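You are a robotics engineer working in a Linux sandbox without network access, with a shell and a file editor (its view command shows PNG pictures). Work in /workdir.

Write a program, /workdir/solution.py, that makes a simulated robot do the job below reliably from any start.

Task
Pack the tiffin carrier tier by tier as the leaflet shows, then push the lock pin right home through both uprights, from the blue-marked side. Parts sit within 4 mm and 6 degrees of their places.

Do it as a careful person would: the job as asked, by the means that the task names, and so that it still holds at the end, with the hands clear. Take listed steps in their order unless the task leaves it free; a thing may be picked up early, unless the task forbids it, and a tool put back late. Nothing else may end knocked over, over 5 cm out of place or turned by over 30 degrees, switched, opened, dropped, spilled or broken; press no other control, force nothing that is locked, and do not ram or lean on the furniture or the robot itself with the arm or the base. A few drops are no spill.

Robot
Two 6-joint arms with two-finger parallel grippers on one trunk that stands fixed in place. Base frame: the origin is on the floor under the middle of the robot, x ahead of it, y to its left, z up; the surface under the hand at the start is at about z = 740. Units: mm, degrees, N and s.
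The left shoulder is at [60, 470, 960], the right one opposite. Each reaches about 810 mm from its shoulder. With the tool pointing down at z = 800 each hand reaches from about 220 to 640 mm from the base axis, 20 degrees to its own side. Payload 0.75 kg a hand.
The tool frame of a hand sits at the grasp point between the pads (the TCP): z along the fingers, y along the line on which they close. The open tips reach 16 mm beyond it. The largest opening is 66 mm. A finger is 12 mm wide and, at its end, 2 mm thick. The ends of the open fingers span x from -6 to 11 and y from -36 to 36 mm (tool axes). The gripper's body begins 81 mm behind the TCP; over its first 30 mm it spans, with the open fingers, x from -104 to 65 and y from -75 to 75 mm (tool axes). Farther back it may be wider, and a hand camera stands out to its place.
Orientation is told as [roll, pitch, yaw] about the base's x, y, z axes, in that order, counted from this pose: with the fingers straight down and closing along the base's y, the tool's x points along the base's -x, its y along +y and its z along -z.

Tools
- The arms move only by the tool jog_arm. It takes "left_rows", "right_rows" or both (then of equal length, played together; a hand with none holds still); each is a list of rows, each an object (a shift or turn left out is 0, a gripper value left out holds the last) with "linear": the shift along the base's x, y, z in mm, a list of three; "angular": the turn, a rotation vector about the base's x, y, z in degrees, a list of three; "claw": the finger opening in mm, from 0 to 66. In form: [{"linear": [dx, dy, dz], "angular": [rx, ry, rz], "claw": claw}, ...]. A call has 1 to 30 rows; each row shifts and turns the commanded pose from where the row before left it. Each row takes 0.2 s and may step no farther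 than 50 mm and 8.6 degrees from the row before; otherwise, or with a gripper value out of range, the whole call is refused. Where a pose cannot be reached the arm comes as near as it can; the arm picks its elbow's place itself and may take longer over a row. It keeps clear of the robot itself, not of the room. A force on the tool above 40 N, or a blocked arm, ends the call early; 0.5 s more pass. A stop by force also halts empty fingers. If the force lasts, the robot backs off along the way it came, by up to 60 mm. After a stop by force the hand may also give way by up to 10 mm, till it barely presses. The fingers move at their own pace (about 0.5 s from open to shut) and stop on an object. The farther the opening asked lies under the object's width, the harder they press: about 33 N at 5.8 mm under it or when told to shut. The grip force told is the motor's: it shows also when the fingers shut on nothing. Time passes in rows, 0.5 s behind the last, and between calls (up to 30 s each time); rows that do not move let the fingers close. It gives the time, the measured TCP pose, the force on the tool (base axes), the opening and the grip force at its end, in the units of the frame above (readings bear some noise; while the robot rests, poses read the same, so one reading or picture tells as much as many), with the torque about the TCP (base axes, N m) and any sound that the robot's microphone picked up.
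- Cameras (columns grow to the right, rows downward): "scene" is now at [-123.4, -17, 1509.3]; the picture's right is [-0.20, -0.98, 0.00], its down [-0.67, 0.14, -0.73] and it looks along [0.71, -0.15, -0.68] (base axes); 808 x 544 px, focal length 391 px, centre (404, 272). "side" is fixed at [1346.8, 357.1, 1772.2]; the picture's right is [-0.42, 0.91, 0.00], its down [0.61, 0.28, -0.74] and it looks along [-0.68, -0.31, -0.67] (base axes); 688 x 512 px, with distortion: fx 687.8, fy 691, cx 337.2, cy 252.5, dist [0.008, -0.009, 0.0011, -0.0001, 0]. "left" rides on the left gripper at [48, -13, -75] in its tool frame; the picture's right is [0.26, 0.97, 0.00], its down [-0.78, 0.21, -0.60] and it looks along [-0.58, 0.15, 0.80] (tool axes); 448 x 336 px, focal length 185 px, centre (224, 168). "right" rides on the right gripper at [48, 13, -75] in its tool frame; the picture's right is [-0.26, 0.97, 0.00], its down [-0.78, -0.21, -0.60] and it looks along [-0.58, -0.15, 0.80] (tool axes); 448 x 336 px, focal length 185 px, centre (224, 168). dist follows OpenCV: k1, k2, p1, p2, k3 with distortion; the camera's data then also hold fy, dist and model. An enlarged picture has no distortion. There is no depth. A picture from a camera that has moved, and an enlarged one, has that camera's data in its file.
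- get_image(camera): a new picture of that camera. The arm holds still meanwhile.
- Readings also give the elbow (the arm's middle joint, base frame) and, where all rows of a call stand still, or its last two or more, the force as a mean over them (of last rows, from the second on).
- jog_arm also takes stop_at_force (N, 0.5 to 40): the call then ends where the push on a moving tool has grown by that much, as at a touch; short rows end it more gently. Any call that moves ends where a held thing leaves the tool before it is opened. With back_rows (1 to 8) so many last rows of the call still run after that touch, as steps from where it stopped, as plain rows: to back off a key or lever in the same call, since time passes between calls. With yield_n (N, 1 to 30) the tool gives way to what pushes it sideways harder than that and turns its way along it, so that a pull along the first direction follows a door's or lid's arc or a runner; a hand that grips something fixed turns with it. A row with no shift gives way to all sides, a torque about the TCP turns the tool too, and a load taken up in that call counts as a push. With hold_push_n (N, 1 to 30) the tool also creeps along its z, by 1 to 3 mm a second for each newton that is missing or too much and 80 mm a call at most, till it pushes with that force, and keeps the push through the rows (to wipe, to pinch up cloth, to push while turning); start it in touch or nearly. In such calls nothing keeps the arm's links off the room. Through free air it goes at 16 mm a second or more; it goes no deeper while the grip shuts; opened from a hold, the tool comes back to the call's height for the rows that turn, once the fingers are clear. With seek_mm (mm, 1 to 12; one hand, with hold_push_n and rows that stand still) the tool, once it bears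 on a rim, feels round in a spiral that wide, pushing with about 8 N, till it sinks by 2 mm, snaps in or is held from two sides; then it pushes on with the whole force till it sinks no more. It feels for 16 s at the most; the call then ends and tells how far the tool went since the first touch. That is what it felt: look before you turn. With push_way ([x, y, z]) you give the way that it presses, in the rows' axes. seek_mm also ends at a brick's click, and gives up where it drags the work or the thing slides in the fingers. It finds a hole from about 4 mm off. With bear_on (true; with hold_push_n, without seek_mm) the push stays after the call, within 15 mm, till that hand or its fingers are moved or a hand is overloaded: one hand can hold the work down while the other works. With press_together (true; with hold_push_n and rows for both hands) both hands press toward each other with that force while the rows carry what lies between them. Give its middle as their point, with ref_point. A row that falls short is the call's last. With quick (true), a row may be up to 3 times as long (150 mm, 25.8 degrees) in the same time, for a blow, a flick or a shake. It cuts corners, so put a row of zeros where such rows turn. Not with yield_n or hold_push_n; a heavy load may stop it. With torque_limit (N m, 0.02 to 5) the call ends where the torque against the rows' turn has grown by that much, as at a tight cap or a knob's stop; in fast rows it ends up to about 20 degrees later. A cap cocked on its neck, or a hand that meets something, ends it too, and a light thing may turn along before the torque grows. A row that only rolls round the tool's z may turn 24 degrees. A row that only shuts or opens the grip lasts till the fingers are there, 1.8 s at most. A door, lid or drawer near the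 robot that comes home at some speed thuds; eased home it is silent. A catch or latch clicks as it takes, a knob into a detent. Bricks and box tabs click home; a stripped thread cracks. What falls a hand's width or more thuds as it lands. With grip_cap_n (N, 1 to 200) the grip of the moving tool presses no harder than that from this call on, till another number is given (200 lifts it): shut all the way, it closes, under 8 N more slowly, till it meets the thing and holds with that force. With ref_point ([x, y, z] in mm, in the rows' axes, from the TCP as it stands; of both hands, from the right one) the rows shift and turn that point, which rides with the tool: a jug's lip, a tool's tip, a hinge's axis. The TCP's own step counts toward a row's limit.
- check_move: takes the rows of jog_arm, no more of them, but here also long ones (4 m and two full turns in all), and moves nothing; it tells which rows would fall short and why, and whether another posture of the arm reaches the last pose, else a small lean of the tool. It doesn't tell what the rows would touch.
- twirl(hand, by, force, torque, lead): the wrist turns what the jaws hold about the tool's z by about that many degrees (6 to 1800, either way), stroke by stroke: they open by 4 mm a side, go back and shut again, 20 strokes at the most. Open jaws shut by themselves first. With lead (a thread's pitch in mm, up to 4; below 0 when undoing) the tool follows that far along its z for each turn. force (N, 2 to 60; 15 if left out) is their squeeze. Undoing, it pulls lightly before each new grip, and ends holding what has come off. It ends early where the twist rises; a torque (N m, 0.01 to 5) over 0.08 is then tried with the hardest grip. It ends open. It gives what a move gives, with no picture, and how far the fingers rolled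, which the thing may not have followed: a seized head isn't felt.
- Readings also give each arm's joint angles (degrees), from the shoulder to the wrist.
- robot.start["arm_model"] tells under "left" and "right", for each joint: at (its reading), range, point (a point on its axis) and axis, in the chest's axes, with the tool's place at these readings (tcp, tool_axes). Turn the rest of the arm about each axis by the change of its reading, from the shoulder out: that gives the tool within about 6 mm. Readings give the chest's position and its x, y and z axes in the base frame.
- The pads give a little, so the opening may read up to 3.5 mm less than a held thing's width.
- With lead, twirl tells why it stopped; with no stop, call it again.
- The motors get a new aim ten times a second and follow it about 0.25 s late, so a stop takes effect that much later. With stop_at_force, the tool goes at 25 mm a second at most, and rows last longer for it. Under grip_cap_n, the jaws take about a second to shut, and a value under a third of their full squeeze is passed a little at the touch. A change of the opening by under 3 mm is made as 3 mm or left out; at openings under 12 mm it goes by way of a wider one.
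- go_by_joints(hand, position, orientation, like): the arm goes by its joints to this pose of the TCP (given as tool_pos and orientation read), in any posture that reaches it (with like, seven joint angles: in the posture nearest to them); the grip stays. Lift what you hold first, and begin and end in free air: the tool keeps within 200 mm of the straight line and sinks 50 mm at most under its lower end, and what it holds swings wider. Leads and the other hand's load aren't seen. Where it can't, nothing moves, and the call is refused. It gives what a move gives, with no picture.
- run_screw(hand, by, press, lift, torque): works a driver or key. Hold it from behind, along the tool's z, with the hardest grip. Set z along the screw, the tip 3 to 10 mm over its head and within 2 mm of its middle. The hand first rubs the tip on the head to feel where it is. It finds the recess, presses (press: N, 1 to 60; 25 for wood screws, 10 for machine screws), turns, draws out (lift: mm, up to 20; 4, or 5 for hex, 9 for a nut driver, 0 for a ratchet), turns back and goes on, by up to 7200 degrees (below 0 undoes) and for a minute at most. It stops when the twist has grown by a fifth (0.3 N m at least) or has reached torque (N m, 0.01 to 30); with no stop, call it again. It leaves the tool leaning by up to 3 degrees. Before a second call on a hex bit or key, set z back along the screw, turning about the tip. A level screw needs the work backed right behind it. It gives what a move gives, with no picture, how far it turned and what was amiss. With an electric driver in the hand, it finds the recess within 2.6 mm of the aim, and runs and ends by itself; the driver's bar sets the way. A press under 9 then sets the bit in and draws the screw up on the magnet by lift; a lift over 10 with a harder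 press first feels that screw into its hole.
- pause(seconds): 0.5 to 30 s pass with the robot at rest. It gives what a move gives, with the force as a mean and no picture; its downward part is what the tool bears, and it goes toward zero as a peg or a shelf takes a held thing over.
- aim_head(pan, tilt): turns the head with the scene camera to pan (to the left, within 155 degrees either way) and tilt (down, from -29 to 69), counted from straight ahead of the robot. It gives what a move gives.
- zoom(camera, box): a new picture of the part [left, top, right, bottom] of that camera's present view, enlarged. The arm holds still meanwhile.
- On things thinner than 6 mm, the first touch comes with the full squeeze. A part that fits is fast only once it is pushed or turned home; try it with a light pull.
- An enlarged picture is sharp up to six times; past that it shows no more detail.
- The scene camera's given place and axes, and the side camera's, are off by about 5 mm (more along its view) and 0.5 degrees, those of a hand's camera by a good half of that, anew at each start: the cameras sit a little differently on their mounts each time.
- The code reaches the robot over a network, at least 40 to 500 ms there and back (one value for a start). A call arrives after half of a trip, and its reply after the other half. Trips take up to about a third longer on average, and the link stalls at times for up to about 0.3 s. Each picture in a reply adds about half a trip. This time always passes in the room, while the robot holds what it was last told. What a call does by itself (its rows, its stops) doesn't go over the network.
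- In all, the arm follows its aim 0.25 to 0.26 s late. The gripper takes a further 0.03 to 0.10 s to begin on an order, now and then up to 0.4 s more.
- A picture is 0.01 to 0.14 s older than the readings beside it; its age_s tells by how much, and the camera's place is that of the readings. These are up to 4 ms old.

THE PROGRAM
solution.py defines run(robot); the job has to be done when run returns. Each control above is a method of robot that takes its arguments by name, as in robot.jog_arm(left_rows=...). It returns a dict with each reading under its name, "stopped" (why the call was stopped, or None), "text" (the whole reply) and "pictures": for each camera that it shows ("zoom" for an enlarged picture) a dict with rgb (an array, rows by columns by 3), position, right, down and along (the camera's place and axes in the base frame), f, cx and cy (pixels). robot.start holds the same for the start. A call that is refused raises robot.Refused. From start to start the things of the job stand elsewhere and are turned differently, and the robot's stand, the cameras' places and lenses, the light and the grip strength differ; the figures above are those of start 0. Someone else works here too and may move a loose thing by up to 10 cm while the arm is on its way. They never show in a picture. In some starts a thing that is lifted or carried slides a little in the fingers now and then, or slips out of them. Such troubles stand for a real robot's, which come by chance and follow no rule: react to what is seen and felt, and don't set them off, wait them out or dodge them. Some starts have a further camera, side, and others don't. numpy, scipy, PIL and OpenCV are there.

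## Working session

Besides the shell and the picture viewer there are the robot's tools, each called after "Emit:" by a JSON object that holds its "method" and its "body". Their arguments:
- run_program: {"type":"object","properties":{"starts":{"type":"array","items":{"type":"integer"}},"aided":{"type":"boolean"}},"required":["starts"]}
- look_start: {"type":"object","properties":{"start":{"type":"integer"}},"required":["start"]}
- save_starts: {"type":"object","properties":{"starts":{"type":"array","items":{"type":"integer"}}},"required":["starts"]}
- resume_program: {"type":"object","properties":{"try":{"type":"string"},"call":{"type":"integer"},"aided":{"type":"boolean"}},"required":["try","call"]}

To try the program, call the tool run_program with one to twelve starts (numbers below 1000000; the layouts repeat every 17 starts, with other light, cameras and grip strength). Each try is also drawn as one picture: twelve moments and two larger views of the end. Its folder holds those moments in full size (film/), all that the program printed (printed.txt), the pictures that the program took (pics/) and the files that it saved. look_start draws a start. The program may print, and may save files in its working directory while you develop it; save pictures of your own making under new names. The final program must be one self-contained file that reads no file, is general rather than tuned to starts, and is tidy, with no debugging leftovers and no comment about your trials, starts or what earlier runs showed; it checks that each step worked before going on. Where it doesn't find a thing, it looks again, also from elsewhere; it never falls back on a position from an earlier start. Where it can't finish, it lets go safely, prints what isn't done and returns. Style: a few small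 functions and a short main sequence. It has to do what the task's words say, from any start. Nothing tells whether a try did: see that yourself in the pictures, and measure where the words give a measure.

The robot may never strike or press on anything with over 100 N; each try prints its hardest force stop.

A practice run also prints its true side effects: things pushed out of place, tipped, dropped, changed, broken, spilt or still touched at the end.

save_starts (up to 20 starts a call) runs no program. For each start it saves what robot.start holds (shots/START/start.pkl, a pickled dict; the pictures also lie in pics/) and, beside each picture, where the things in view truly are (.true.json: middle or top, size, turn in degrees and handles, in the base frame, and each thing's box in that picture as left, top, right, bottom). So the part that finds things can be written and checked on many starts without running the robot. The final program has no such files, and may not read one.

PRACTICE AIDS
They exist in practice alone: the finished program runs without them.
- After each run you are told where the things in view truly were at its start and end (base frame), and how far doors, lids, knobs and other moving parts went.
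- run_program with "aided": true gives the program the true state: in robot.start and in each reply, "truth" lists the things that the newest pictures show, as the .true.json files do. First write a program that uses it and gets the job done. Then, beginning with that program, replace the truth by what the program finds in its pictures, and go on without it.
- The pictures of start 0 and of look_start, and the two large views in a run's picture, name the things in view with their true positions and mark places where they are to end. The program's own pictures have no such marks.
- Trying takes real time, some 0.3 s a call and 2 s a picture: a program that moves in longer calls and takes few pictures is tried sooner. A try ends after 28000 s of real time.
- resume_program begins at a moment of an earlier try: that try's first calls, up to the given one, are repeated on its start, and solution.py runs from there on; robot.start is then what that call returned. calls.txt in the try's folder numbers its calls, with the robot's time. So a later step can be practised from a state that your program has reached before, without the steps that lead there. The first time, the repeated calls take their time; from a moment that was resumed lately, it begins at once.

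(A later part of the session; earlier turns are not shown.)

```bash
cd /workdir && cat src/a_geometry.py
```

```text
"""Pack the tiffin carrier tier by tier and lock it with its pin.

Parts are found by colour and measured by fitting their edges in the pictures.
One Kalman filter holds their poses together with the errors of the arms and
cameras, so every close look also corrects the reach. Units: mm and degrees.
"""
from collections import namedtuple
from functools import lru_cache
from itertools import product

import cv2
import numpy as np
from numpy.lib.stride_tricks import sliding_window_view
from numpy.linalg import inv, norm, solve
from scipy.spatial import ConvexHull
from scipy.spatial.transform import Rotation

TABLE, TRUNK_X, FALLEN_LEAN = 740.0, 60.0, 55.0
DOWN = np.diag([-1.0, 1.0, -1.0, 1.0])


class Trouble(Exception):
    """A step did not work out, but may after a new look."""


class Stuck(Exception):
    """The job cannot be finished."""


# ---------------------------------------------------------------------- poses

def poses(twists):
    """4x4 poses from rows of a shift and a rotation vector."""
    twists = np.asarray(twists, float)
    out = np.zeros(twists.shape[:-1] + (4, 4))
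    spin = Rotation.from_rotvec(np.radians(twists[..., 3:]).reshape(-1, 3))
    out[..., :3, :3] = spin.as_matrix().reshape(out[..., :3, :3].shape)
    out[..., :3, 3] = twists[..., :3]
    out[..., 3, 3] = 1
    return out


def pose(x=0, y=0, z=0, rx=0, ry=0, rz=0):
    out = np.eye(4)
    out[:3, :3] = cv2.Rodrigues(np.radians([float(rx), float(ry), float(rz)]))[0]
    out[:3, 3] = x, y, z
    return out


def twist(start, end):
    """The shift and rotation vector from one pose to another, in the axes of the first."""
    step = inv(start) @ end
    return np.r_[step[:3, 3], np.degrees(Rotation.from_matrix(step[:3, :3]).as_rotvec())]


def apply(frames, points):
    return points @ np.swapaxes(frames[..., :3, :3], -1, -2) + frames[..., None, :3, 3]


def position(frames):
    return frames[..., :3, 3]


def apart(frames, other):
    """The level distance between poses."""
    return norm(frames[..., :2, 3] - other[:2, 3], axis=-1)


def heading(frames):
    return np.degrees(np.arctan2(frames[..., 1, 0], frames[..., 0, 0]))


def lean(frame):
    return np.degrees(np.arccos(np.clip(frame[2, 2], -1, 1)))


def level(frame, z):
    """The pose set upright at that height."""
    return pose(*position(frame)[:2], z, rz=heading(frame))


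def slid_to(frame, eye, z):
    """The pose moved along the line of sight from that eye, to that height."""
    ray = position(frame) - position(eye)
    return pose(*ray * (z - frame[2, 3]) / ray[2]) @ frame


def between(start, end, step):
    """Poses on the straight way, about step mm apart, without the start."""
    way = twist(start, end)
    count = int(max(norm(way[:3]) / step, 3 * norm(way[3:]) / step)) + 1
    return start @ poses(np.linspace(0, 1, count + 1)[1:, None] * way)


def circle(radius, z, count):
    angle = np.arange(count) * 2 * np.pi / count
    return np.c_[radius * np.cos(angle), radius * np.sin(angle), np.full(count, z)]


# --------------------------------------------------------------------- shapes

class Shape:
    """Edge samples to look for in pictures, and convex blocks that hide things and take up room."""

    def __init__(self):
        self.samples, self.blocks = [], []

    def line(self, start, end, count, radius=0):
        """A straight edge or, with a radius, the two outlines of a cylinder about it."""
        way = np.subtract(end, start)
        for share, side in product((np.arange(count) + 0.5) / count, {radius, -radius}):
            self.samples.append(np.r_[start + share * way, way / norm(way), side])

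    def ring(self, radius, z, count, bead=0):
        """A round edge or, with a bead, the outer outline of a tube of that radius along it."""
        self.samples += [(x, y, z, -y / radius, x / radius, 0, bead) for x, y, _ in circle(radius, z, count)]

    def cuboid(self, xs, ys, zs):
        self.blocks.append(list(product(xs, ys, zs)))

    def drum(self, *rims):
        self.blocks.append(np.vstack([circle(radius, z, 20) for radius, z in rims]))

    def wall(self, inner, outer, zs):
        piece = np.array(list(product((inner + 0.3, outer - 0.4), (-7, 7), zs)))
        self.blocks += [apply(pose(rz=angle), piece) for angle in range(0, 360, 12)]

    def finish(self, placed=np.eye(4)):
        samples = np.array(self.samples).reshape(-1, 7)
        self.points = apply(placed, samples[:, :3])
        self.tangents = samples[:, 3:6] @ placed[:3, :3].T
        self.radii = samples[:, 6:]
        self.blocks = [apply(placed, np.array(block, float)) for block in self.blocks]
        faces = [np.unique(ConvexHull(block).equations.round(4), axis=0) for block in self.blocks]
        self.faces = np.vstack(faces).astype(np.float32)
        self.first_faces = np.cumsum([0] + [len(f) for f in faces[:-1]])
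        self.corners = np.vstack(self.blocks)
        self.size, self.radius = norm(self.corners, axis=1).max(), norm(self.corners[:, :2], axis=1).max()
        return self

    def edges(self, eye):
        """The edge samples as they lie for an eye at that place."""
        sight = eye - self.points
        sight -= self.tangents * (sight * self.tangents).sum(1, keepdims=True)
        distance = norm(sight, axis=1, keepdims=True)
        sight, sine = sight / distance, np.clip(self.radii / distance, -1, 1)
        return self.points + self.radii * (np.cross(self.tangents, sight) * np.sqrt(1 - sine ** 2) + sight * sine)

    def resting(self, angle):
        """The pose in which the shape lies on the origin when tipped so far about x."""
        _, y, z = apply(pose(rx=angle), self.corners).T
        return pose(0, -(y.min() + y.max()) / 2, -z.min(), rx=angle)

    def heights(self, points):
        return points.astype(np.float32) @ self.faces[:, :3].T + self.faces[:, 3]

    def distance(self, points):
        """The least distance of the points from the blocks, negative inside."""
        if not len(points):
            return np.inf
        return np.maximum.reduceat(self.heights(points), self.first_faces, 1).min()

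    def hides(self, points, eye):
        near, far = self.heights(points) + 0.35, self.heights(eye) + 0.35
        with np.errstate(all='ignore'):
            crossing = near / (near - far)
        enter = np.maximum.reduceat(np.where(near > 0, np.where(far > 0, 2, crossing), 0), self.first_faces, 1)
        leave = np.minimum.reduceat(np.where((far > 0) & (near <= 0), crossing, 1), self.first_faces, 1)
        return (enter < leave).any(1)


UPRIGHT_X, UPRIGHT_TOP, HOLE_Z = 69.0, 179.0, 164.2
TIER_HEIGHT, FLOOR_Z, BOX_KNOB_Y = 48.0, 6.0, 25.8
PIN_HEAD, PIN_TIP = 13.0, 169.0
FINGER_X, FINGER_Z = 2.5, 16.4


def frame_shape():
    """The blue upright stands on the +x side."""
    shape = Shape()
    for radius, z in ((64, 3.7), (61, 8.5), (57.8, 8.5), (57, 3.7)):
        shape.ring(radius, z, 48)
    shape.drum((64, 0), (64, 3.7))
    shape.wall(57.8, 61, (3, 8.5))
    for end, side in product((1, -1), (1, -1)):
        faces = (end * (UPRIGHT_X - 1.5), end * (UPRIGHT_X + 1.5))
        outline = ((side * 9, 0), (side * 9, 171.5), (side * 4.2, UPRIGHT_TOP), (0, UPRIGHT_TOP))
        for x in faces:
            shape.line((x, side * 9, 10), (x, side * 9, 171), 28)
            shape.line((x, *outline[1]), (x, *outline[2]), 4)
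            shape.line((x, *outline[2]), (x, *outline[3]), 2)
            shape.line((x, side * 4.25, HOLE_Z - 4.25), (x, side * 4.25, HOLE_Z + 4.25), 4)
            shape.line((x, -4.25, HOLE_Z + side * 4.25), (x, 4.25, HOLE_Z + side * 4.25), 4)
        shape.blocks.append([(x, y, z) for x in faces for y, z in outline + ((-side, 0),)])
    return shape.finish()


def tier_shape(dividers):
    """The forks and the first divider lie along x."""
    shape = Shape()
    for radius, z, count in ((60, TIER_HEIGHT, 72), (57.9, TIER_HEIGHT, 72), (60, 4.8, 48), (57, FLOOR_Z, 48)):
        shape.ring(radius, z, count)
    shape.line((0, 0, 5), (0, 0, TIER_HEIGHT), 8, radius=60)
    shape.drum((55, 0), (58, FLOOR_Z))
    shape.wall(57.9, 60, (4.8, TIER_HEIGHT))
    for angle in dividers:
        for side in (0.8, -0.8):
            shape.line(*apply(pose(rz=angle), np.array([(-56, side, 20), (56, side, 20)])), 20)
        shape.blocks.append(apply(pose(rz=angle), np.array(list(product((-57, 57), (-0.8, 0.8), (0, 20))))))
    for end, side in product((1, -1), (1, -1)):
        for y in (side * 10.2, side * 13.8):
            shape.line((end * 60, y, 38), (end * 76, y, 38), 5)
            shape.line((end * 60, y, 26), (end * 76, y, 26), 3)
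            shape.line((end * 76, y, 26), (end * 76, y, 38), 3)
        shape.cuboid((end * 59, end * 76), (side * 10.2, side * 13.8), (26, 38))
    return shape.finish()


def with_knob(shape, foot, bulge, top):
    """Add a knob with these three rims, each a radius and a height."""
    for rim in (foot, bulge, top):
        shape.ring(*rim, int(bulge[0] * 2))
    shape.line((0, 0, foot[1]), (0, 0, bulge[1]), 5, radius=(foot[0] + bulge[0]) / 2)
    shape.drum(foot, bulge, top)
    return shape.finish()


def box_shape():
    """The knob stands on the z axis and the round side faces +y."""
    shape = Shape()
    angle = np.radians(np.linspace(3, 177, 13))
    outline = np.c_[55 * np.cos(angle), 55 * np.sin(angle) - BOX_KNOB_Y]
    foot = outline * (0.963, 0.925) + (0, 0.2)
    for corners, z, share in ((outline, 21, 4), (outline, 17.8, 2), (outline, 3.5, 1), (foot, 0, 2)):
        for i in range(len(corners)):
            shape.line((*corners[i - 1], z), (*corners[i], z), share if i else 8 * share)
    for corner in outline[[0, -1]]:
        shape.line((*corner, 4), (*corner, 18), 3)
    layers = (outline, 21), (outline, 3.5), (foot, 0)
    shape.blocks.append([(*corner, z) for corners, z in layers for corner in corners])
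    return with_knob(shape, (6.45, 21), (7.4, 31.7), (6, 34))


def pot_shape():
    shape = Shape()
    for radius, z, count in ((20.9, 20.9, 48), (21, 17.9, 32), (20.8, 3.3, 12), (19, 0, 28)):
        shape.ring(radius, z, count)
    shape.line((0, 0, 4), (0, 0, 18), 6, radius=20.9)
    shape.drum((19, 0), (20.8, 3.3), (21, 20.9))
    return with_knob(shape, (6.45, 20.9), (7.45, 31.8), (6, 34))


def lid_shape():
    shape = Shape()
    shape.ring(60, 6, 96, bead=0.8)
    shape.drum((54, 0), (60.6, 5.3), (60.3, 6.6))
    return with_knob(shape, (11.7, 7), (13.2, 23), (11.9, 26))


def pin_shape():
    """The middle of the head is the origin and the tip lies on the +x side."""
    shape = Shape()
    shape.line((0, 0, PIN_HEAD), (0, 0, PIN_TIP - 6), 40, radius=2.9)
    shape.line((0, 0, 3 - PIN_HEAD), (0, 0, PIN_HEAD - 3), 10, radius=12)
    for radius, z, count in ((9, -PIN_HEAD, 24), (9, PIN_HEAD, 24), (1, PIN_TIP, 8)):
        shape.ring(radius, z, count)
    shape.drum((9, -PIN_HEAD), (12, 3 - PIN_HEAD), (12, PIN_HEAD - 3), (9, PIN_HEAD))
    shape.drum((2.9, PIN_HEAD), (2.9, PIN_TIP - 6), (1, PIN_TIP))
    return shape.finish(pose(ry=90))


@lru_cache(maxsize=None)
def hand_shape(opening, fingers_only=False):
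    """The gripper in its tool frame; the edge samples outline the fingertips for its own camera."""
    shape = Shape()
    for side in (1, -1):
        front, back = (np.array([x, side * opening / 2, FINGER_Z]) for x in (5.25, -5.25))
        shape.line(front, front + (5.3, side * 15.1, -30), 16)
        shape.line(back, back + (-10.5, side * 2.8, -30), 16)
        shape.line(front, back, 5)
        sections = ((5.5, FINGER_Z, (0, 2)), (28.5, -48, (4, 27)), (28.5, -58, (5, 27)), (20, -74, (5, 27)))
        shape.blocks.append([(end * x, side * (opening / 2 + y), z)
                             for x, z, ys in sections for y in ys for end in (1, -1)])
    if not fingers_only:
        shape.cuboid((-24, 24), (-75, 75), (-101, -73))
        shape.cuboid((20, 63), (-24, 24), (-98, -72))
        shape.cuboid((-113, -25), (-23, 23), (-140, -88))
        shape.cuboid((-40, 34), (-40, 40), (-235, -96))
    return shape.finish(pose(x=FINGER_X))


@lru_cache(maxsize=None)
def forearm_shape():
    shape = Shape()
    shape.cuboid((-40, 340), (-48, 48), (-48, 48))
    return shape.finish()


# ---------------------------------------------------------------------- parts

# A grip is a tool pose in the part's frame, the width that the fingers close on, and how awkward it is.
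Grip = namedtuple('Grip', 'tool width cost')


def grip_at(point, roll, tilt, depth):
    """The tool pose that has the point between its pads, so far up from the fingertips."""
    return pose(*point, rz=roll) @ pose(ry=tilt) @ DOWN @ pose(-FINGER_X, 0, depth - FINGER_Z)


def knob_grips(z, width):
    """Upright or tilted; for the longest reach, with the very tips."""
    ways = [(z, tilt, 7.3 - abs(tilt) / 18, 0) for tilt in (0, 12, -12, 24, -24, 35, -35, 42, -42, 47, -47, -51)]
    return [Grip(grip_at((0, 0, height), roll, tilt, depth), width, cost + (tilt / 20) ** 2)
            for roll, (height, tilt, depth, cost) in product(range(0, 360, 15), ways + [(z + 2, -52, 2.5, 12)])]


def wall_grips():
    return [Grip(pose(rz=side + aside) @ grip_at((59, 0, 36), roll, tilt, 11), 2, (tilt / 10) ** 2 + (aside / 30) ** 2)
            for side, aside, roll, tilt in product((90, -90), range(-40, 41, 10), (90, -90), (0, 10, -10, 20, -20))]


def upright_grips():
    """On the faces of an upright or, less firmly, on its edges."""
    ways = (90, 3, 0), (-90, 3, 0), (0, 18, 30), (180, 18, 30)
    return [Grip(grip_at((x, 0, 156), roll, tilt, 8 + abs(tilt) / 5), width, cost + (tilt / 20) ** 2)
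            for x, (roll, width, cost), tilt in product((UPRIGHT_X, -UPRIGHT_X), ways, range(-45, 46, 15))]


def pin_grips():
    return [Grip(grip_at((-3, 0, 0), roll, tilt, 3.3 - abs(tilt) / 15), 24, (tilt / 15) ** 2 + (roll > 0))
            for roll, tilt in product((0, 180), range(-30, 31, 10))]


def fallen_pot_grips():
    return [Grip(grip_at((0, 0, 11), roll + askew, tilt, 7), 42, abs(askew) / 15)
            for roll, askew, tilt in product((90, -90), (0, 15, -15), range(-165, 181, 15))]


def fallen_box_grips():
    """Across lid and bottom from the round side or the straight one, and across both sides from below."""
    spots = [(pose(0, -BOX_KNOB_Y, 10.5, rz=angle) @ pose(y=46, rx=-90), 21) for angle in (0, 25, -25)]
    spots += [(pose(x, 11 - BOX_KNOB_Y, 10.5, rx=90), 21) for x in (20, -20)] + [(pose(0, 3, 6, rx=180), 50)]
    return [Grip(spot @ pose(rx=askew) @ grip_at((0, 0, 0), roll, tilt, 7), width, (tilt / 20) ** 2 + abs(askew) / 5)
            for (spot, width), askew, roll, tilt in product(spots, (0, 12, -12), (0, 180), (0, 20, -20))]


# Colours are logarithms relative to the table's: brightness, red over green, blue over green.
# The blob is the radius and the height of the coloured patch. A part looks the same again after the turn.
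# Freedom tells which of its three shifts and three turns matter. Falls are the angles that it may lie at after a drop.
Kind = namedtuple('Kind', 'name count shape colour blob turn freedom grips falls fallen_grips', defaults=[(), []])
PALE, STEEL = (0.3, -0.15, 0.3), (0.25, -0.17, 0.35)
COLOUR_SLACK = {PALE: (0.25, 0.09, 0.12), STEEL: (0.35, 0.11, 0.11)}
ANY, ROUND, FLAT = np.ones(6), np.array([1, 1, 1, 1, 1, 0.01]), np.array([1, 1, 0.01, 0.01, 0.01, 1])
FRAME = Kind('frame', 1, frame_shape(), STEEL, (58, 4), 180, ANY, upright_grips())
GREEN = Kind('green tier', 1, tier_shape([0]), (-0.38, -0.68, 0.04), (62, 36), 180, ANY, wall_grips())
YELLOW = GREEN._replace(name='yellow tier', shape=tier_shape([0, 90]), colour=(-0.25, 0.02, -0.65))
RED = GREEN._replace(name='red tier', colour=(-0.75, 0.73, 0.18))
LID = Kind('lid', 1, lid_shape(), PALE, (58, 14), 1, ROUND, knob_grips(17, 26))
RICE = Kind('rice box', 2, box_shape(), PALE, (30, 26), 360, ANY, knob_grips(29, 15),
            (90, -90, 145, -150), fallen_box_grips())
CURRY = RICE._replace(name='curry box', colour=(-0.31, 0.29, -0.49))
POT = Kind('chutney pot', 4, pot_shape(), (-0.46, -0.48, -0.42), (21, 26), 1, ROUND, knob_grips(29, 15),
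           (90, 140, 180), fallen_pot_grips())
PIN = Kind('lock pin', 1, pin_shape(), (-0.48, -0.66, 0.84), (13, 21), 360, np.roll(ROUND, -2), pin_grips())
TIERS = (GREEN, YELLOW, RED)
KINDS = (FRAME, GREEN, YELLOW, RED, LID, CURRY, RICE, POT, PIN)
```

```bash
cd /workdir && cat src/b_vision.py
```

```text
# --------------------------------------------------------------------- vision

Fit = namedtuple('Fit', 'pose score count weight pull')
CHANNELS = np.float32([[1 / 3, 1 / 3, 1 / 3], [0.9, -0.9, 0], [0.45, 0.45, -0.9]]).T
RANDOM = np.random.default_rng(0)
SWEEP_CELL = 4.0
FAIR_FIT, GOOD_FIT, SURE_FIT = 0.46, 0.56, 0.68


def camera_pose(data):
    left, _, right = np.linalg.svd(np.c_[data['right'], data['down'], data['along']])
    out = pose(*data['position'])
    out[:3, :3] = left @ right
    return out


class Picture:
    """A picture with its contrast-normalised gradients. Points are given in the camera's frame."""

    def __init__(self, data):
        self.rgb = np.asarray(data['rgb'], np.float32)
        self.focal, self.centre = data['f'], np.array([data['cx'], data['cy']])
        self.size = np.array(self.rgb.shape[1::-1])
        image = cv2.GaussianBlur(self.rgb, (0, 0), 1.0) @ CHANNELS
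        level = 8 * (cv2.GaussianBlur(image[..., 0], (0, 0), 5) + 0.3 * image[..., 0].mean() + 1)[..., None]
        self.gradient = cv2.Sobel(image, -1, 1, 0) / level, cv2.Sobel(image, -1, 0, 1) / level
        self.pyramid, self.fingers = [], np.zeros(self.rgb.shape[:2], np.uint8)

    def project(self, points):
        return points[..., :2] / np.maximum(points[..., 2:], 1) * self.focal + self.centre

    def sample(self, image, points):
        """An image of this picture's size, read where the points show; zero outside."""
        return cv2.remap(image, (self.project(points) - 0.5).astype(np.float32), None, cv2.INTER_LINEAR)

    def outline(self, shape, frame):
        image = np.zeros(self.rgb.shape[:2], np.uint8)
        for block in shape.blocks:
            pixels = np.clip(self.project(apply(frame, block)), -9000, 9000).astype(np.int32)
            cv2.fillConvexPoly(image, cv2.convexHull(pixels), 1)
        return image

    def across(self, frame, points, tangents):
        """The pixels of edge samples and the edge normals there."""
        pixels = self.project(apply(frame, points))
        along = self.project(apply(frame, points + 0.1 * tangents)) - pixels
        return pixels, along[..., ::-1] * (-1, 1) / (norm(along, axis=-1, keepdims=True) + 1e-9)

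    def edge_map(self, level):
        """Edge evidence in eight directions, at the size halved so many times. The fingers' edges are left out."""
        if not self.pyramid:
            angles = np.arange(8, dtype=np.float32) * np.pi / 8
            slopes = np.dstack([norm(self.gradient[0] * np.cos(a) + self.gradient[1] * np.sin(a), axis=2)
                                for a in angles])
            top = slopes.max(2, keepdims=True)
            sharp = np.maximum(top - 0.9 * cv2.GaussianBlur(top, (0, 0), 2)[..., None], 0)
            evidence = (slopes / (top + 1e-6)) ** 8 * sharp ** 2 / (sharp ** 2 + 0.008 ** 2)
            evidence[cv2.dilate(self.fingers, np.ones((9, 9))) > 0] = 0
            for _ in range(5):
                near, far = (cv2.GaussianBlur(evidence, (0, 0), blur) for blur in (1.2, 4))
                self.pyramid.append(near - 0.6 * far)
                evidence = cv2.pyrDown(evidence)
        return self.pyramid[level]

    def evidence(self, pixels, normals, level, reach=0):
        """How well a set of samples lies on edges; with a reach, for each shift by up to so many cells."""
        edges = self.edge_map(level)
        column, row = np.moveaxis(np.clip(pixels / 2 ** level, 0, np.array(edges.shape[1::-1]) - 1).astype(int), -1, 0)
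        direction = np.round(np.arctan2(normals[..., 1], normals[..., 0]) * 8 / np.pi).astype(int) % 8
        if not reach:
            return edges[row, column, direction].mean(-1)
        padded = np.pad(np.moveaxis(edges, 2, 0), ((0, 0), (reach, reach), (reach, reach)))
        return sliding_window_view(padded, (2 * reach + 1,) * 2, (1, 2))[direction, row, column].mean(-3)

    def nearest_edges(self, pixels, normals, reach):
        """How far along each normal an edge lies, and how well it agrees (0 to 1)."""
        steps = np.arange(-int(2.5 * reach + 2), int(2.5 * reach + 2) + 1)
        slope = 0
        for aside in (-2, 0, 2):
            row = pixels + aside * normals[:, ::-1] * (1, -1) - 0.5
            grid = (row[:, None] + steps[:, None] * normals[:, None]).astype(np.float32)
            for gradient, part in zip(self.gradient, normals.T):
                slope = slope + cv2.remap(gradient, grid, None, cv2.INTER_LINEAR) * part[:, None, None] / 3
        slope = norm(slope, axis=2)
        before, here, after = slope[:, :-2], slope[:, 1:-1], slope[:, 2:]
        offset = steps[1:-1] + np.clip(0.5 * (before - after) / (before - 2 * here + after - 1e-9), -0.5, 0.5)
        weight = (here >= before) * (here > after) * here ** 2 / (here ** 2 + 0.02 ** 2)
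        weight *= np.exp(-0.5 * (offset / reach) ** 2)
        best = np.arange(len(pixels)), weight.argmax(1)
        return offset[best], weight[best]


def visible(picture, shape, frame, blockers):
    """The samples of a shape that show in the picture; blockers are pairs of shape and pose."""
    points = shape.edges(position(inv(frame)))
    seen = apply(frame, points)
    pixels = picture.project(seen)
    shown = np.flatnonzero((seen[:, 2] > 15) & (pixels > 3).all(1) & (pixels < picture.size - 3).all(1))
    for blocker, place in blockers:
        rays = seen[shown] / norm(seen[shown], axis=1, keepdims=True)
        if (norm(np.cross(rays, position(place)), axis=1) < blocker.size).any():
            shown = shown[~blocker.hides(apply(inv(place), seen[shown]), position(inv(place)))]
    return points[shown], shape.tangents[shown]


def search(picture, points, tangents, start, spread):
    """Cross-entropy search, coarse to fine, for the pose at which the samples lie on edges."""
    root = np.linalg.cholesky(spread)
    some = RANDOM.permutation(len(points))[:160]
    points, tangents = points[some], tangents[some]
    moved = picture.project(apply(start @ poses(root.T), points)) - picture.project(apply(start, points))
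    coarsest = int(np.clip(np.log2(np.sqrt((moved ** 2).sum((0, 2)).mean()) / 3.5), 0, 4))
    mean, cov = np.zeros(6), np.eye(6)
    for level in np.repeat(np.arange(coarsest, -1, -1), 3):
        normals = picture.across(start @ pose(*root @ mean), points, tangents)[1]
        tries = RANDOM.multivariate_normal(mean, cov, 600)
        score = picture.evidence(picture.project(apply(start @ poses(tries @ root.T), points)), normals, level)
        best = tries[np.argsort(0.005 * abs(score.max()) * (tries ** 2).sum(1) - score)[:30]]
        mean, cov = best.mean(0), 1.6 * np.cov(best.T) + 0.05 * cov
    return start @ pose(*root @ mean)


def sweep(picture, kind, camera, place, rest, blockers):
    """The likeliest poses of a part that rests so within 30 mm of a place: three level ones, then five tilted ones."""
    shape, resting, middle = kind.shape, kind.shape.resting(rest), apply(inv(camera), place[None])[0]
    level = int(np.clip(np.log2(SWEEP_CELL * picture.focal / middle[2]), 0, 4))
    cell = 2 ** level * middle[2] / picture.focal
    reach, step = int(30 / cell) + 1, min(8, np.degrees(9 / shape.size))
    tilts = poses([(0, 0, 0, x * step, y * step, 0) for x, y in product(range(-3, 4), repeat=2) if x * x + y * y < 11])
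    votes, frames = [], []
    for angle in np.arange(0, 360 if rest else kind.turn, np.degrees(9 / shape.radius)):
        start = inv(camera) @ pose(*place, rz=angle) @ resting
        points, tangents = visible(picture, shape, start, blockers + [(shape, start)])
        some = RANDOM.permutation(len(points))[:120]
        if len(some) >= 25:
            maps = picture.evidence(*picture.across(start @ tilts, points[some], tangents[some]), level, reach)
            for tilt, shifts in zip(tilts, maps):
                row, column = np.unravel_index(shifts.argmax(), shifts.shape)
                shifted = camera @ pose(cell * (column - reach), cell * (row - reach)) @ start @ tilt
                votes.append(shifts.max())
                frames.append(slid_to(shifted, camera, place[2] + resting[2, 3]))
    ranked = [frames[i] for i in np.argsort(votes)[::-1]]
    return (distinct((frame for frame in ranked if lean(frame) < 1), 3, shape)
            + distinct((frame for frame in ranked if lean(frame) > 1), 5, shape))


def distinct(frames, count, shape):
    """So many of the first poses that put the shape in clearly different places."""
    chosen = []
    for frame in frames:
        if all(norm(apply(frame - other, shape.corners), axis=1).max() > 0.3 * shape.size for other in chosen):
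            chosen.append(frame)
        if len(chosen) == count:
            break
    return chosen


def spin(picture, points, tangents, start, reach):
    """The pose turned about its own z, within reach, so that most samples lie on edges."""
    frames = start @ poses(np.arange(-reach, reach, 0.7)[:, None] * np.eye(6)[5])
    return frames[picture.evidence(*picture.across(frames, points, tangents), 1).argmax()]


def refine(picture, points, tangents, frame, start, spread):
    """Gauss-Newton steps towards the nearest edges. The worst confirmed shift or turn weighs in the score."""
    for reach in (3, 2.5, 2, 1.5, 1.5, 1.5):
        pixels, normals = picture.across(frame, points, tangents)
        offset, weight = picture.nearest_edges(pixels, normals, reach)
        nudged = picture.project(apply(frame @ poses(0.01 * np.eye(6)), points))
        slope = ((nudged - pixels) * normals).sum(2) / 0.01
        scale = picture.focal / apply(frame, points)[:, 2]
        trust = weight * min(0.2, 30 / len(points)) / (0.5 ** 2 + (0.15 * scale) ** 2)
        score = (weight.mean() + min(np.average(weight, weights=row ** 2 + 1e-3) for row in slope)) / 2
        fit = Fit(frame, score, len(points), slope * trust @ slope.T, slope * trust @ offset)
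        frame = frame @ pose(*solve(fit.weight + inv(spread), fit.pull - solve(spread, twist(start, frame))))
    return fit


def fit_floor(frame):
    """The spread that is left in the best of fits: most along the line of sight, where only size tells."""
    sight = np.r_[0.01 * position(inv(frame)), 0, 0, 0]
    return np.diag(np.square(np.repeat((0.25, 0.15), 3))) + np.outer(sight, sight)


def fit_shape(picture, shape, start, spread, blockers, solid=True):
    """The best of the fits from the expected pose, from a search around it and from a sweep of the heading."""
    def samples(frame):
        return visible(picture, shape, frame, blockers + [(shape, frame)] * solid)

    def better(fit, frame):
        shown = samples(frame)
        other = refine(picture, *shown, frame, start, spread) if len(shown[0]) >= least else fit
        return other if other.score > fit.score else fit

    expected = samples(start)
    least = max(25, 0.6 * len(expected[0]))
    best = better(Fit(start, 0, 0, None, None), start)
    if best.count and (best.score < SURE_FIT or np.trace(spread - fit_floor(start)) > 12):
        best = better(best, search(picture, *expected, start, spread))
    if best.count and spread[5, 5] > 9 and len(samples(best.pose)[0]):
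        best = better(best, spin(picture, *samples(best.pose), best.pose, 3 * np.sqrt(spread[5, 5])))
    return best


class TableView:
    """A picture as the table would look from straight above, with the outlines of some known parts."""

    PITCH = 3.0
    GRID = np.dstack(np.meshgrid(np.arange(190, 961, PITCH), np.arange(-690, 691, PITCH), indexing='ij'))

    def __init__(self, picture, camera, parts):
        self.picture, self.camera = picture, camera
        self.outlines = {part: picture.outline(part.shape, inv(camera) @ part.pose()) for part in parts}
        colours = self.sample(picture.rgb, 0)[(abs(self.GRID - (490, 0)) < (200, 500)).all(2)]
        colours = np.log(colours[colours.any(1)] + 8)
        warm_first = np.argsort(colours[:, 2] - colours[:, 0])
        self.wood = np.median(colours[warm_first[len(colours) // 7:len(colours) // 2]], axis=0)

    def sample(self, image, height):
        points = np.dstack([self.GRID, np.full(self.GRID.shape[:2], TABLE + height)])
        return self.picture.sample(image, apply(inv(self.camera), points))

    def covered(self, parts, height=0, margin=9):
        image = sum((self.outlines.get(part, 0) for part in parts), np.zeros(self.picture.rgb.shape[:2], np.uint8))
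        return cv2.dilate(self.sample(image, height), np.ones((2 * int(margin / self.PITCH) + 1,) * 2)) > 0

    def colours(self, height):
        red, green, blue = np.moveaxis(np.log(self.sample(self.picture.rgb, height) + 8) - self.wood, 2, 0)
        return np.dstack([(red + green + blue) / 3, red - green, blue - green])

    def coloured(self, kind, raised):
        """Points on patches of the kind's colour."""
        height, slack = kind.blob[1] + raised, COLOUR_SLACK.get(kind.colour, (0.6, 0.2, 0.25))
        like = np.exp(-0.5 * (((self.colours(height) - kind.colour) / slack) ** 2).sum(2))
        return self.blobs(like, kind.blob[0], height)

    def strange(self, kind, earlier):
        """Points on patches of any colour that stand out from their surroundings and from an earlier view."""
        now = self.colours(kind.blob[1])
        around = cv2.medianBlur(np.uint8(np.clip(50 * now + 150, 0, 255)), 41) / 50 - 3
        stands_out, changed = (np.minimum(norm((now - other) * (1, 2, 2), axis=2) / 0.6, 1) ** 2
                               for other in (around, earlier.colours(kind.blob[1])))
        return self.blobs(stands_out * changed, *kind.blob)

    def blobs(self, like, radius, height):
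        """The middles of patches of about that radius outside the known parts, the likeliest first."""
        like = like * ~self.covered(self.outlines, height, margin=3)
        near, far = (cv2.GaussianBlur(like, (0, 0), share * radius / self.PITCH) for share in (0.7, 1.3))
        score = near - far
        peaks = (score == cv2.dilate(score, np.ones((7, 7)))) & (score > 0.015) & (self.GRID[..., 0] < 800)
        for place in self.GRID[peaks][np.argsort(-score[peaks])]:
            for _ in range(3):
                weight = (like > 0.3) * (norm(self.GRID - place, axis=2) < 1.5 * radius) + 1e-9 * near
                place = np.average(self.GRID, axis=(0, 1), weights=weight)
            yield np.r_[place, TABLE + height]

    def tones(self):
        """Brightness, red over green and blue over red on the table's plane."""
        light, red, blue = np.moveaxis(cv2.medianBlur(self.colours(0).astype(np.float32), 3), 2, 0)
        return light, red, blue - red

    def cells(self, points):
        index = np.round((points[..., :2] - self.GRID[0, 0]) / self.PITCH).astype(int)
        return tuple(np.moveaxis(np.clip(index, 0, np.array(self.GRID.shape[:2]) - 1), -1, 0))

    def room(self, lifted, points):
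        """How far the bare table reaches around each grid point, without the lifted parts and up to the points."""
        light, red, cool = self.tones()
        bare = (light > -0.85) & (abs(red) < 0.25) & (cool > -0.43) & (cool < 0.32 + 0.3 * np.maximum(light, 0))
        bare &= cv2.morphologyEx(light, cv2.MORPH_GRADIENT, np.ones((3, 3))) < 0.3
        bare = cv2.medianBlur((bare | self.covered(lifted)).astype(np.uint8), 3)
        taken = np.zeros_like(bare)
        taken[self.cells(points)] = taken[[0, -1]] = taken[:, [0, -1]] = 1
        bare[cv2.dilate(taken, np.ones((5, 5))) > 0] = 0
        return cv2.distanceTransform(bare, cv2.DIST_L2, 5) * self.PITCH

    def basket(self):
        """Points on a box around the teal cloth, big enough for the basket that it lies in."""
        _, red, blue = np.moveaxis(self.colours(70), 2, 0)
        teal = cv2.morphologyEx(np.uint8((red < -0.55) & (blue > 0.25)), cv2.MORPH_OPEN, np.ones((9, 9)))
        cloth = self.GRID[(teal > 0) & ~self.covered(self.outlines, 70)]
        if len(cloth) < 400:
            return np.zeros((0, 3))
        low, high = np.percentile(cloth, (1, 99), axis=0) + [(-60, -45), (60, 45)]
        return np.array(list(product(*np.linspace(low, high, 16).T, TABLE + np.array([40, 75, 110]))))

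    def leaflet(self):
        """Points on a wall along the foot of the tall white things at the back."""
        light, _, cool = self.tones()
        white = np.uint8((light > -0.2) & (cool > 0.28) & (self.GRID[..., 0] > 640) & ~self.covered(self.outlines))
        for operation, size in ((cv2.MORPH_CLOSE, (3, 31)), (cv2.MORPH_OPEN, (15, 15))):
            white = cv2.morphologyEx(white, operation, np.ones(size))
        labels = cv2.connectedComponents(white)[1]
        tall = (np.isin(labels, labels[-30:]) & (labels > 0)).astype(np.uint8)
        foot = self.GRID[tall > cv2.erode(tall, np.ones((3, 3)))][::4]
        return np.array([(*place, TABLE + z) for place in foot for z in range(20, 261, 30)]).reshape(-1, 3)


# ----------------------------------------------------------------- estimation

class Belief:
    """A Kalman filter over small corrections, six numbers to a key."""

    def __init__(self):
        self.slots, self.mean, self.cov = {}, np.zeros(0), np.zeros((0, 0))

    def __getitem__(self, key):
        return self.mean[self.slots[key]]

    def reset(self, key, spread):
        if key not in self.slots:
            self.slots[key] = slice(len(self.mean), len(self.mean) + 6)
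            self.mean, self.cov = np.pad(self.mean, (0, 6)), np.pad(self.cov, (0, 6))
        self.drift(key, spread, keep=0)

    def drift(self, key, spread, keep=1.0):
        slot = self.slots[key]
        self.mean[slot] *= keep
        self.cov[slot] *= keep
        self.cov[:, slot] *= keep
        self.cov[slot, slot] += np.diag(np.square(spread))

    def slope(self, predict, keys):
        """How the predicted pose changes with each number of the state."""
        middle, slope = predict(), np.zeros((6, len(self.mean)))
        for key in set(keys):
            for i in range(self.slots[key].start, self.slots[key].stop):
                self.mean[i] += 0.01
                slope[:, i] = twist(middle, predict()) / 0.01
                self.mean[i] -= 0.01
        return slope

    def spread(self, predict, keys):
        slope = self.slope(predict, keys)
        return slope @ self.cov @ slope.T

    def update(self, predict, keys, fit):
        """Take in a fit of the predicted pose."""
        damping = inv(np.eye(6) + fit.weight @ fit_floor(fit.pose))
        weight, pull = damping @ fit.weight, damping @ fit.pull
        prior = self.mean.copy()
        for _ in range(2):
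            slope = self.slope(predict, keys)
            gain = self.cov @ slope.T @ inv(np.eye(6) + weight @ slope @ self.cov @ slope.T)
            miss = slope @ (self.mean - prior) - twist(fit.pose, predict())
            self.mean = prior + gain @ (weight @ miss + pull)
        self.cov = self.cov - gain @ weight @ slope @ self.cov
        self.cov = (self.cov + self.cov.T) / 2


class Part:
    """A part that lies loose (no holder), is in a hand, or is packed on another part."""

    def __init__(self, kind, belief):
        self.kind, self.shape, self.belief = kind, kind.shape, belief
        self.holder, self.anchor, self.known = None, np.eye(4), False
        self.fallen, self.held_width, self.moves = False, 0, 0

    def set(self, frame, spread, holder=None):
        self.holder, self.known = holder, True
        self.anchor = inv(holder.pose()) @ frame if holder else frame
        self.belief.reset(self, spread * self.kind.freedom)
        if not holder:
            self.fallen = bool(self.kind.falls and lean(frame) > FALLEN_LEAN)

    def foot(self):
        """The point under the part's origin at the height of its lowest corner."""
        return np.r_[position(self.pose())[:2], apply(self.pose(), self.shape.corners)[:, 2].min()]

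    def lose(self):
        self.holder, self.known = None, False

    def loosen(self, shift, turn):
        self.belief.drift(self, np.repeat((shift, turn), 3) * self.freedom())

    def root(self):
        """The part that this one is packed into in the end, or itself."""
        return self.holder.root() if isinstance(self.holder, Part) else self

    def freedom(self):
        """A frame that stands flat on the table stays so, with all that is packed into it."""
        root = self.root()
        return self.kind.freedom * (FLAT if root.kind is FRAME and not root.holder and lean(root.pose()) < 2 else ANY)

    def pose(self):
        frame = self.anchor @ pose(*self.belief[self])
        return self.holder.pose() @ frame if self.holder else frame

    def keys(self):
        return [self] + (self.holder.keys() if self.holder else [])
```

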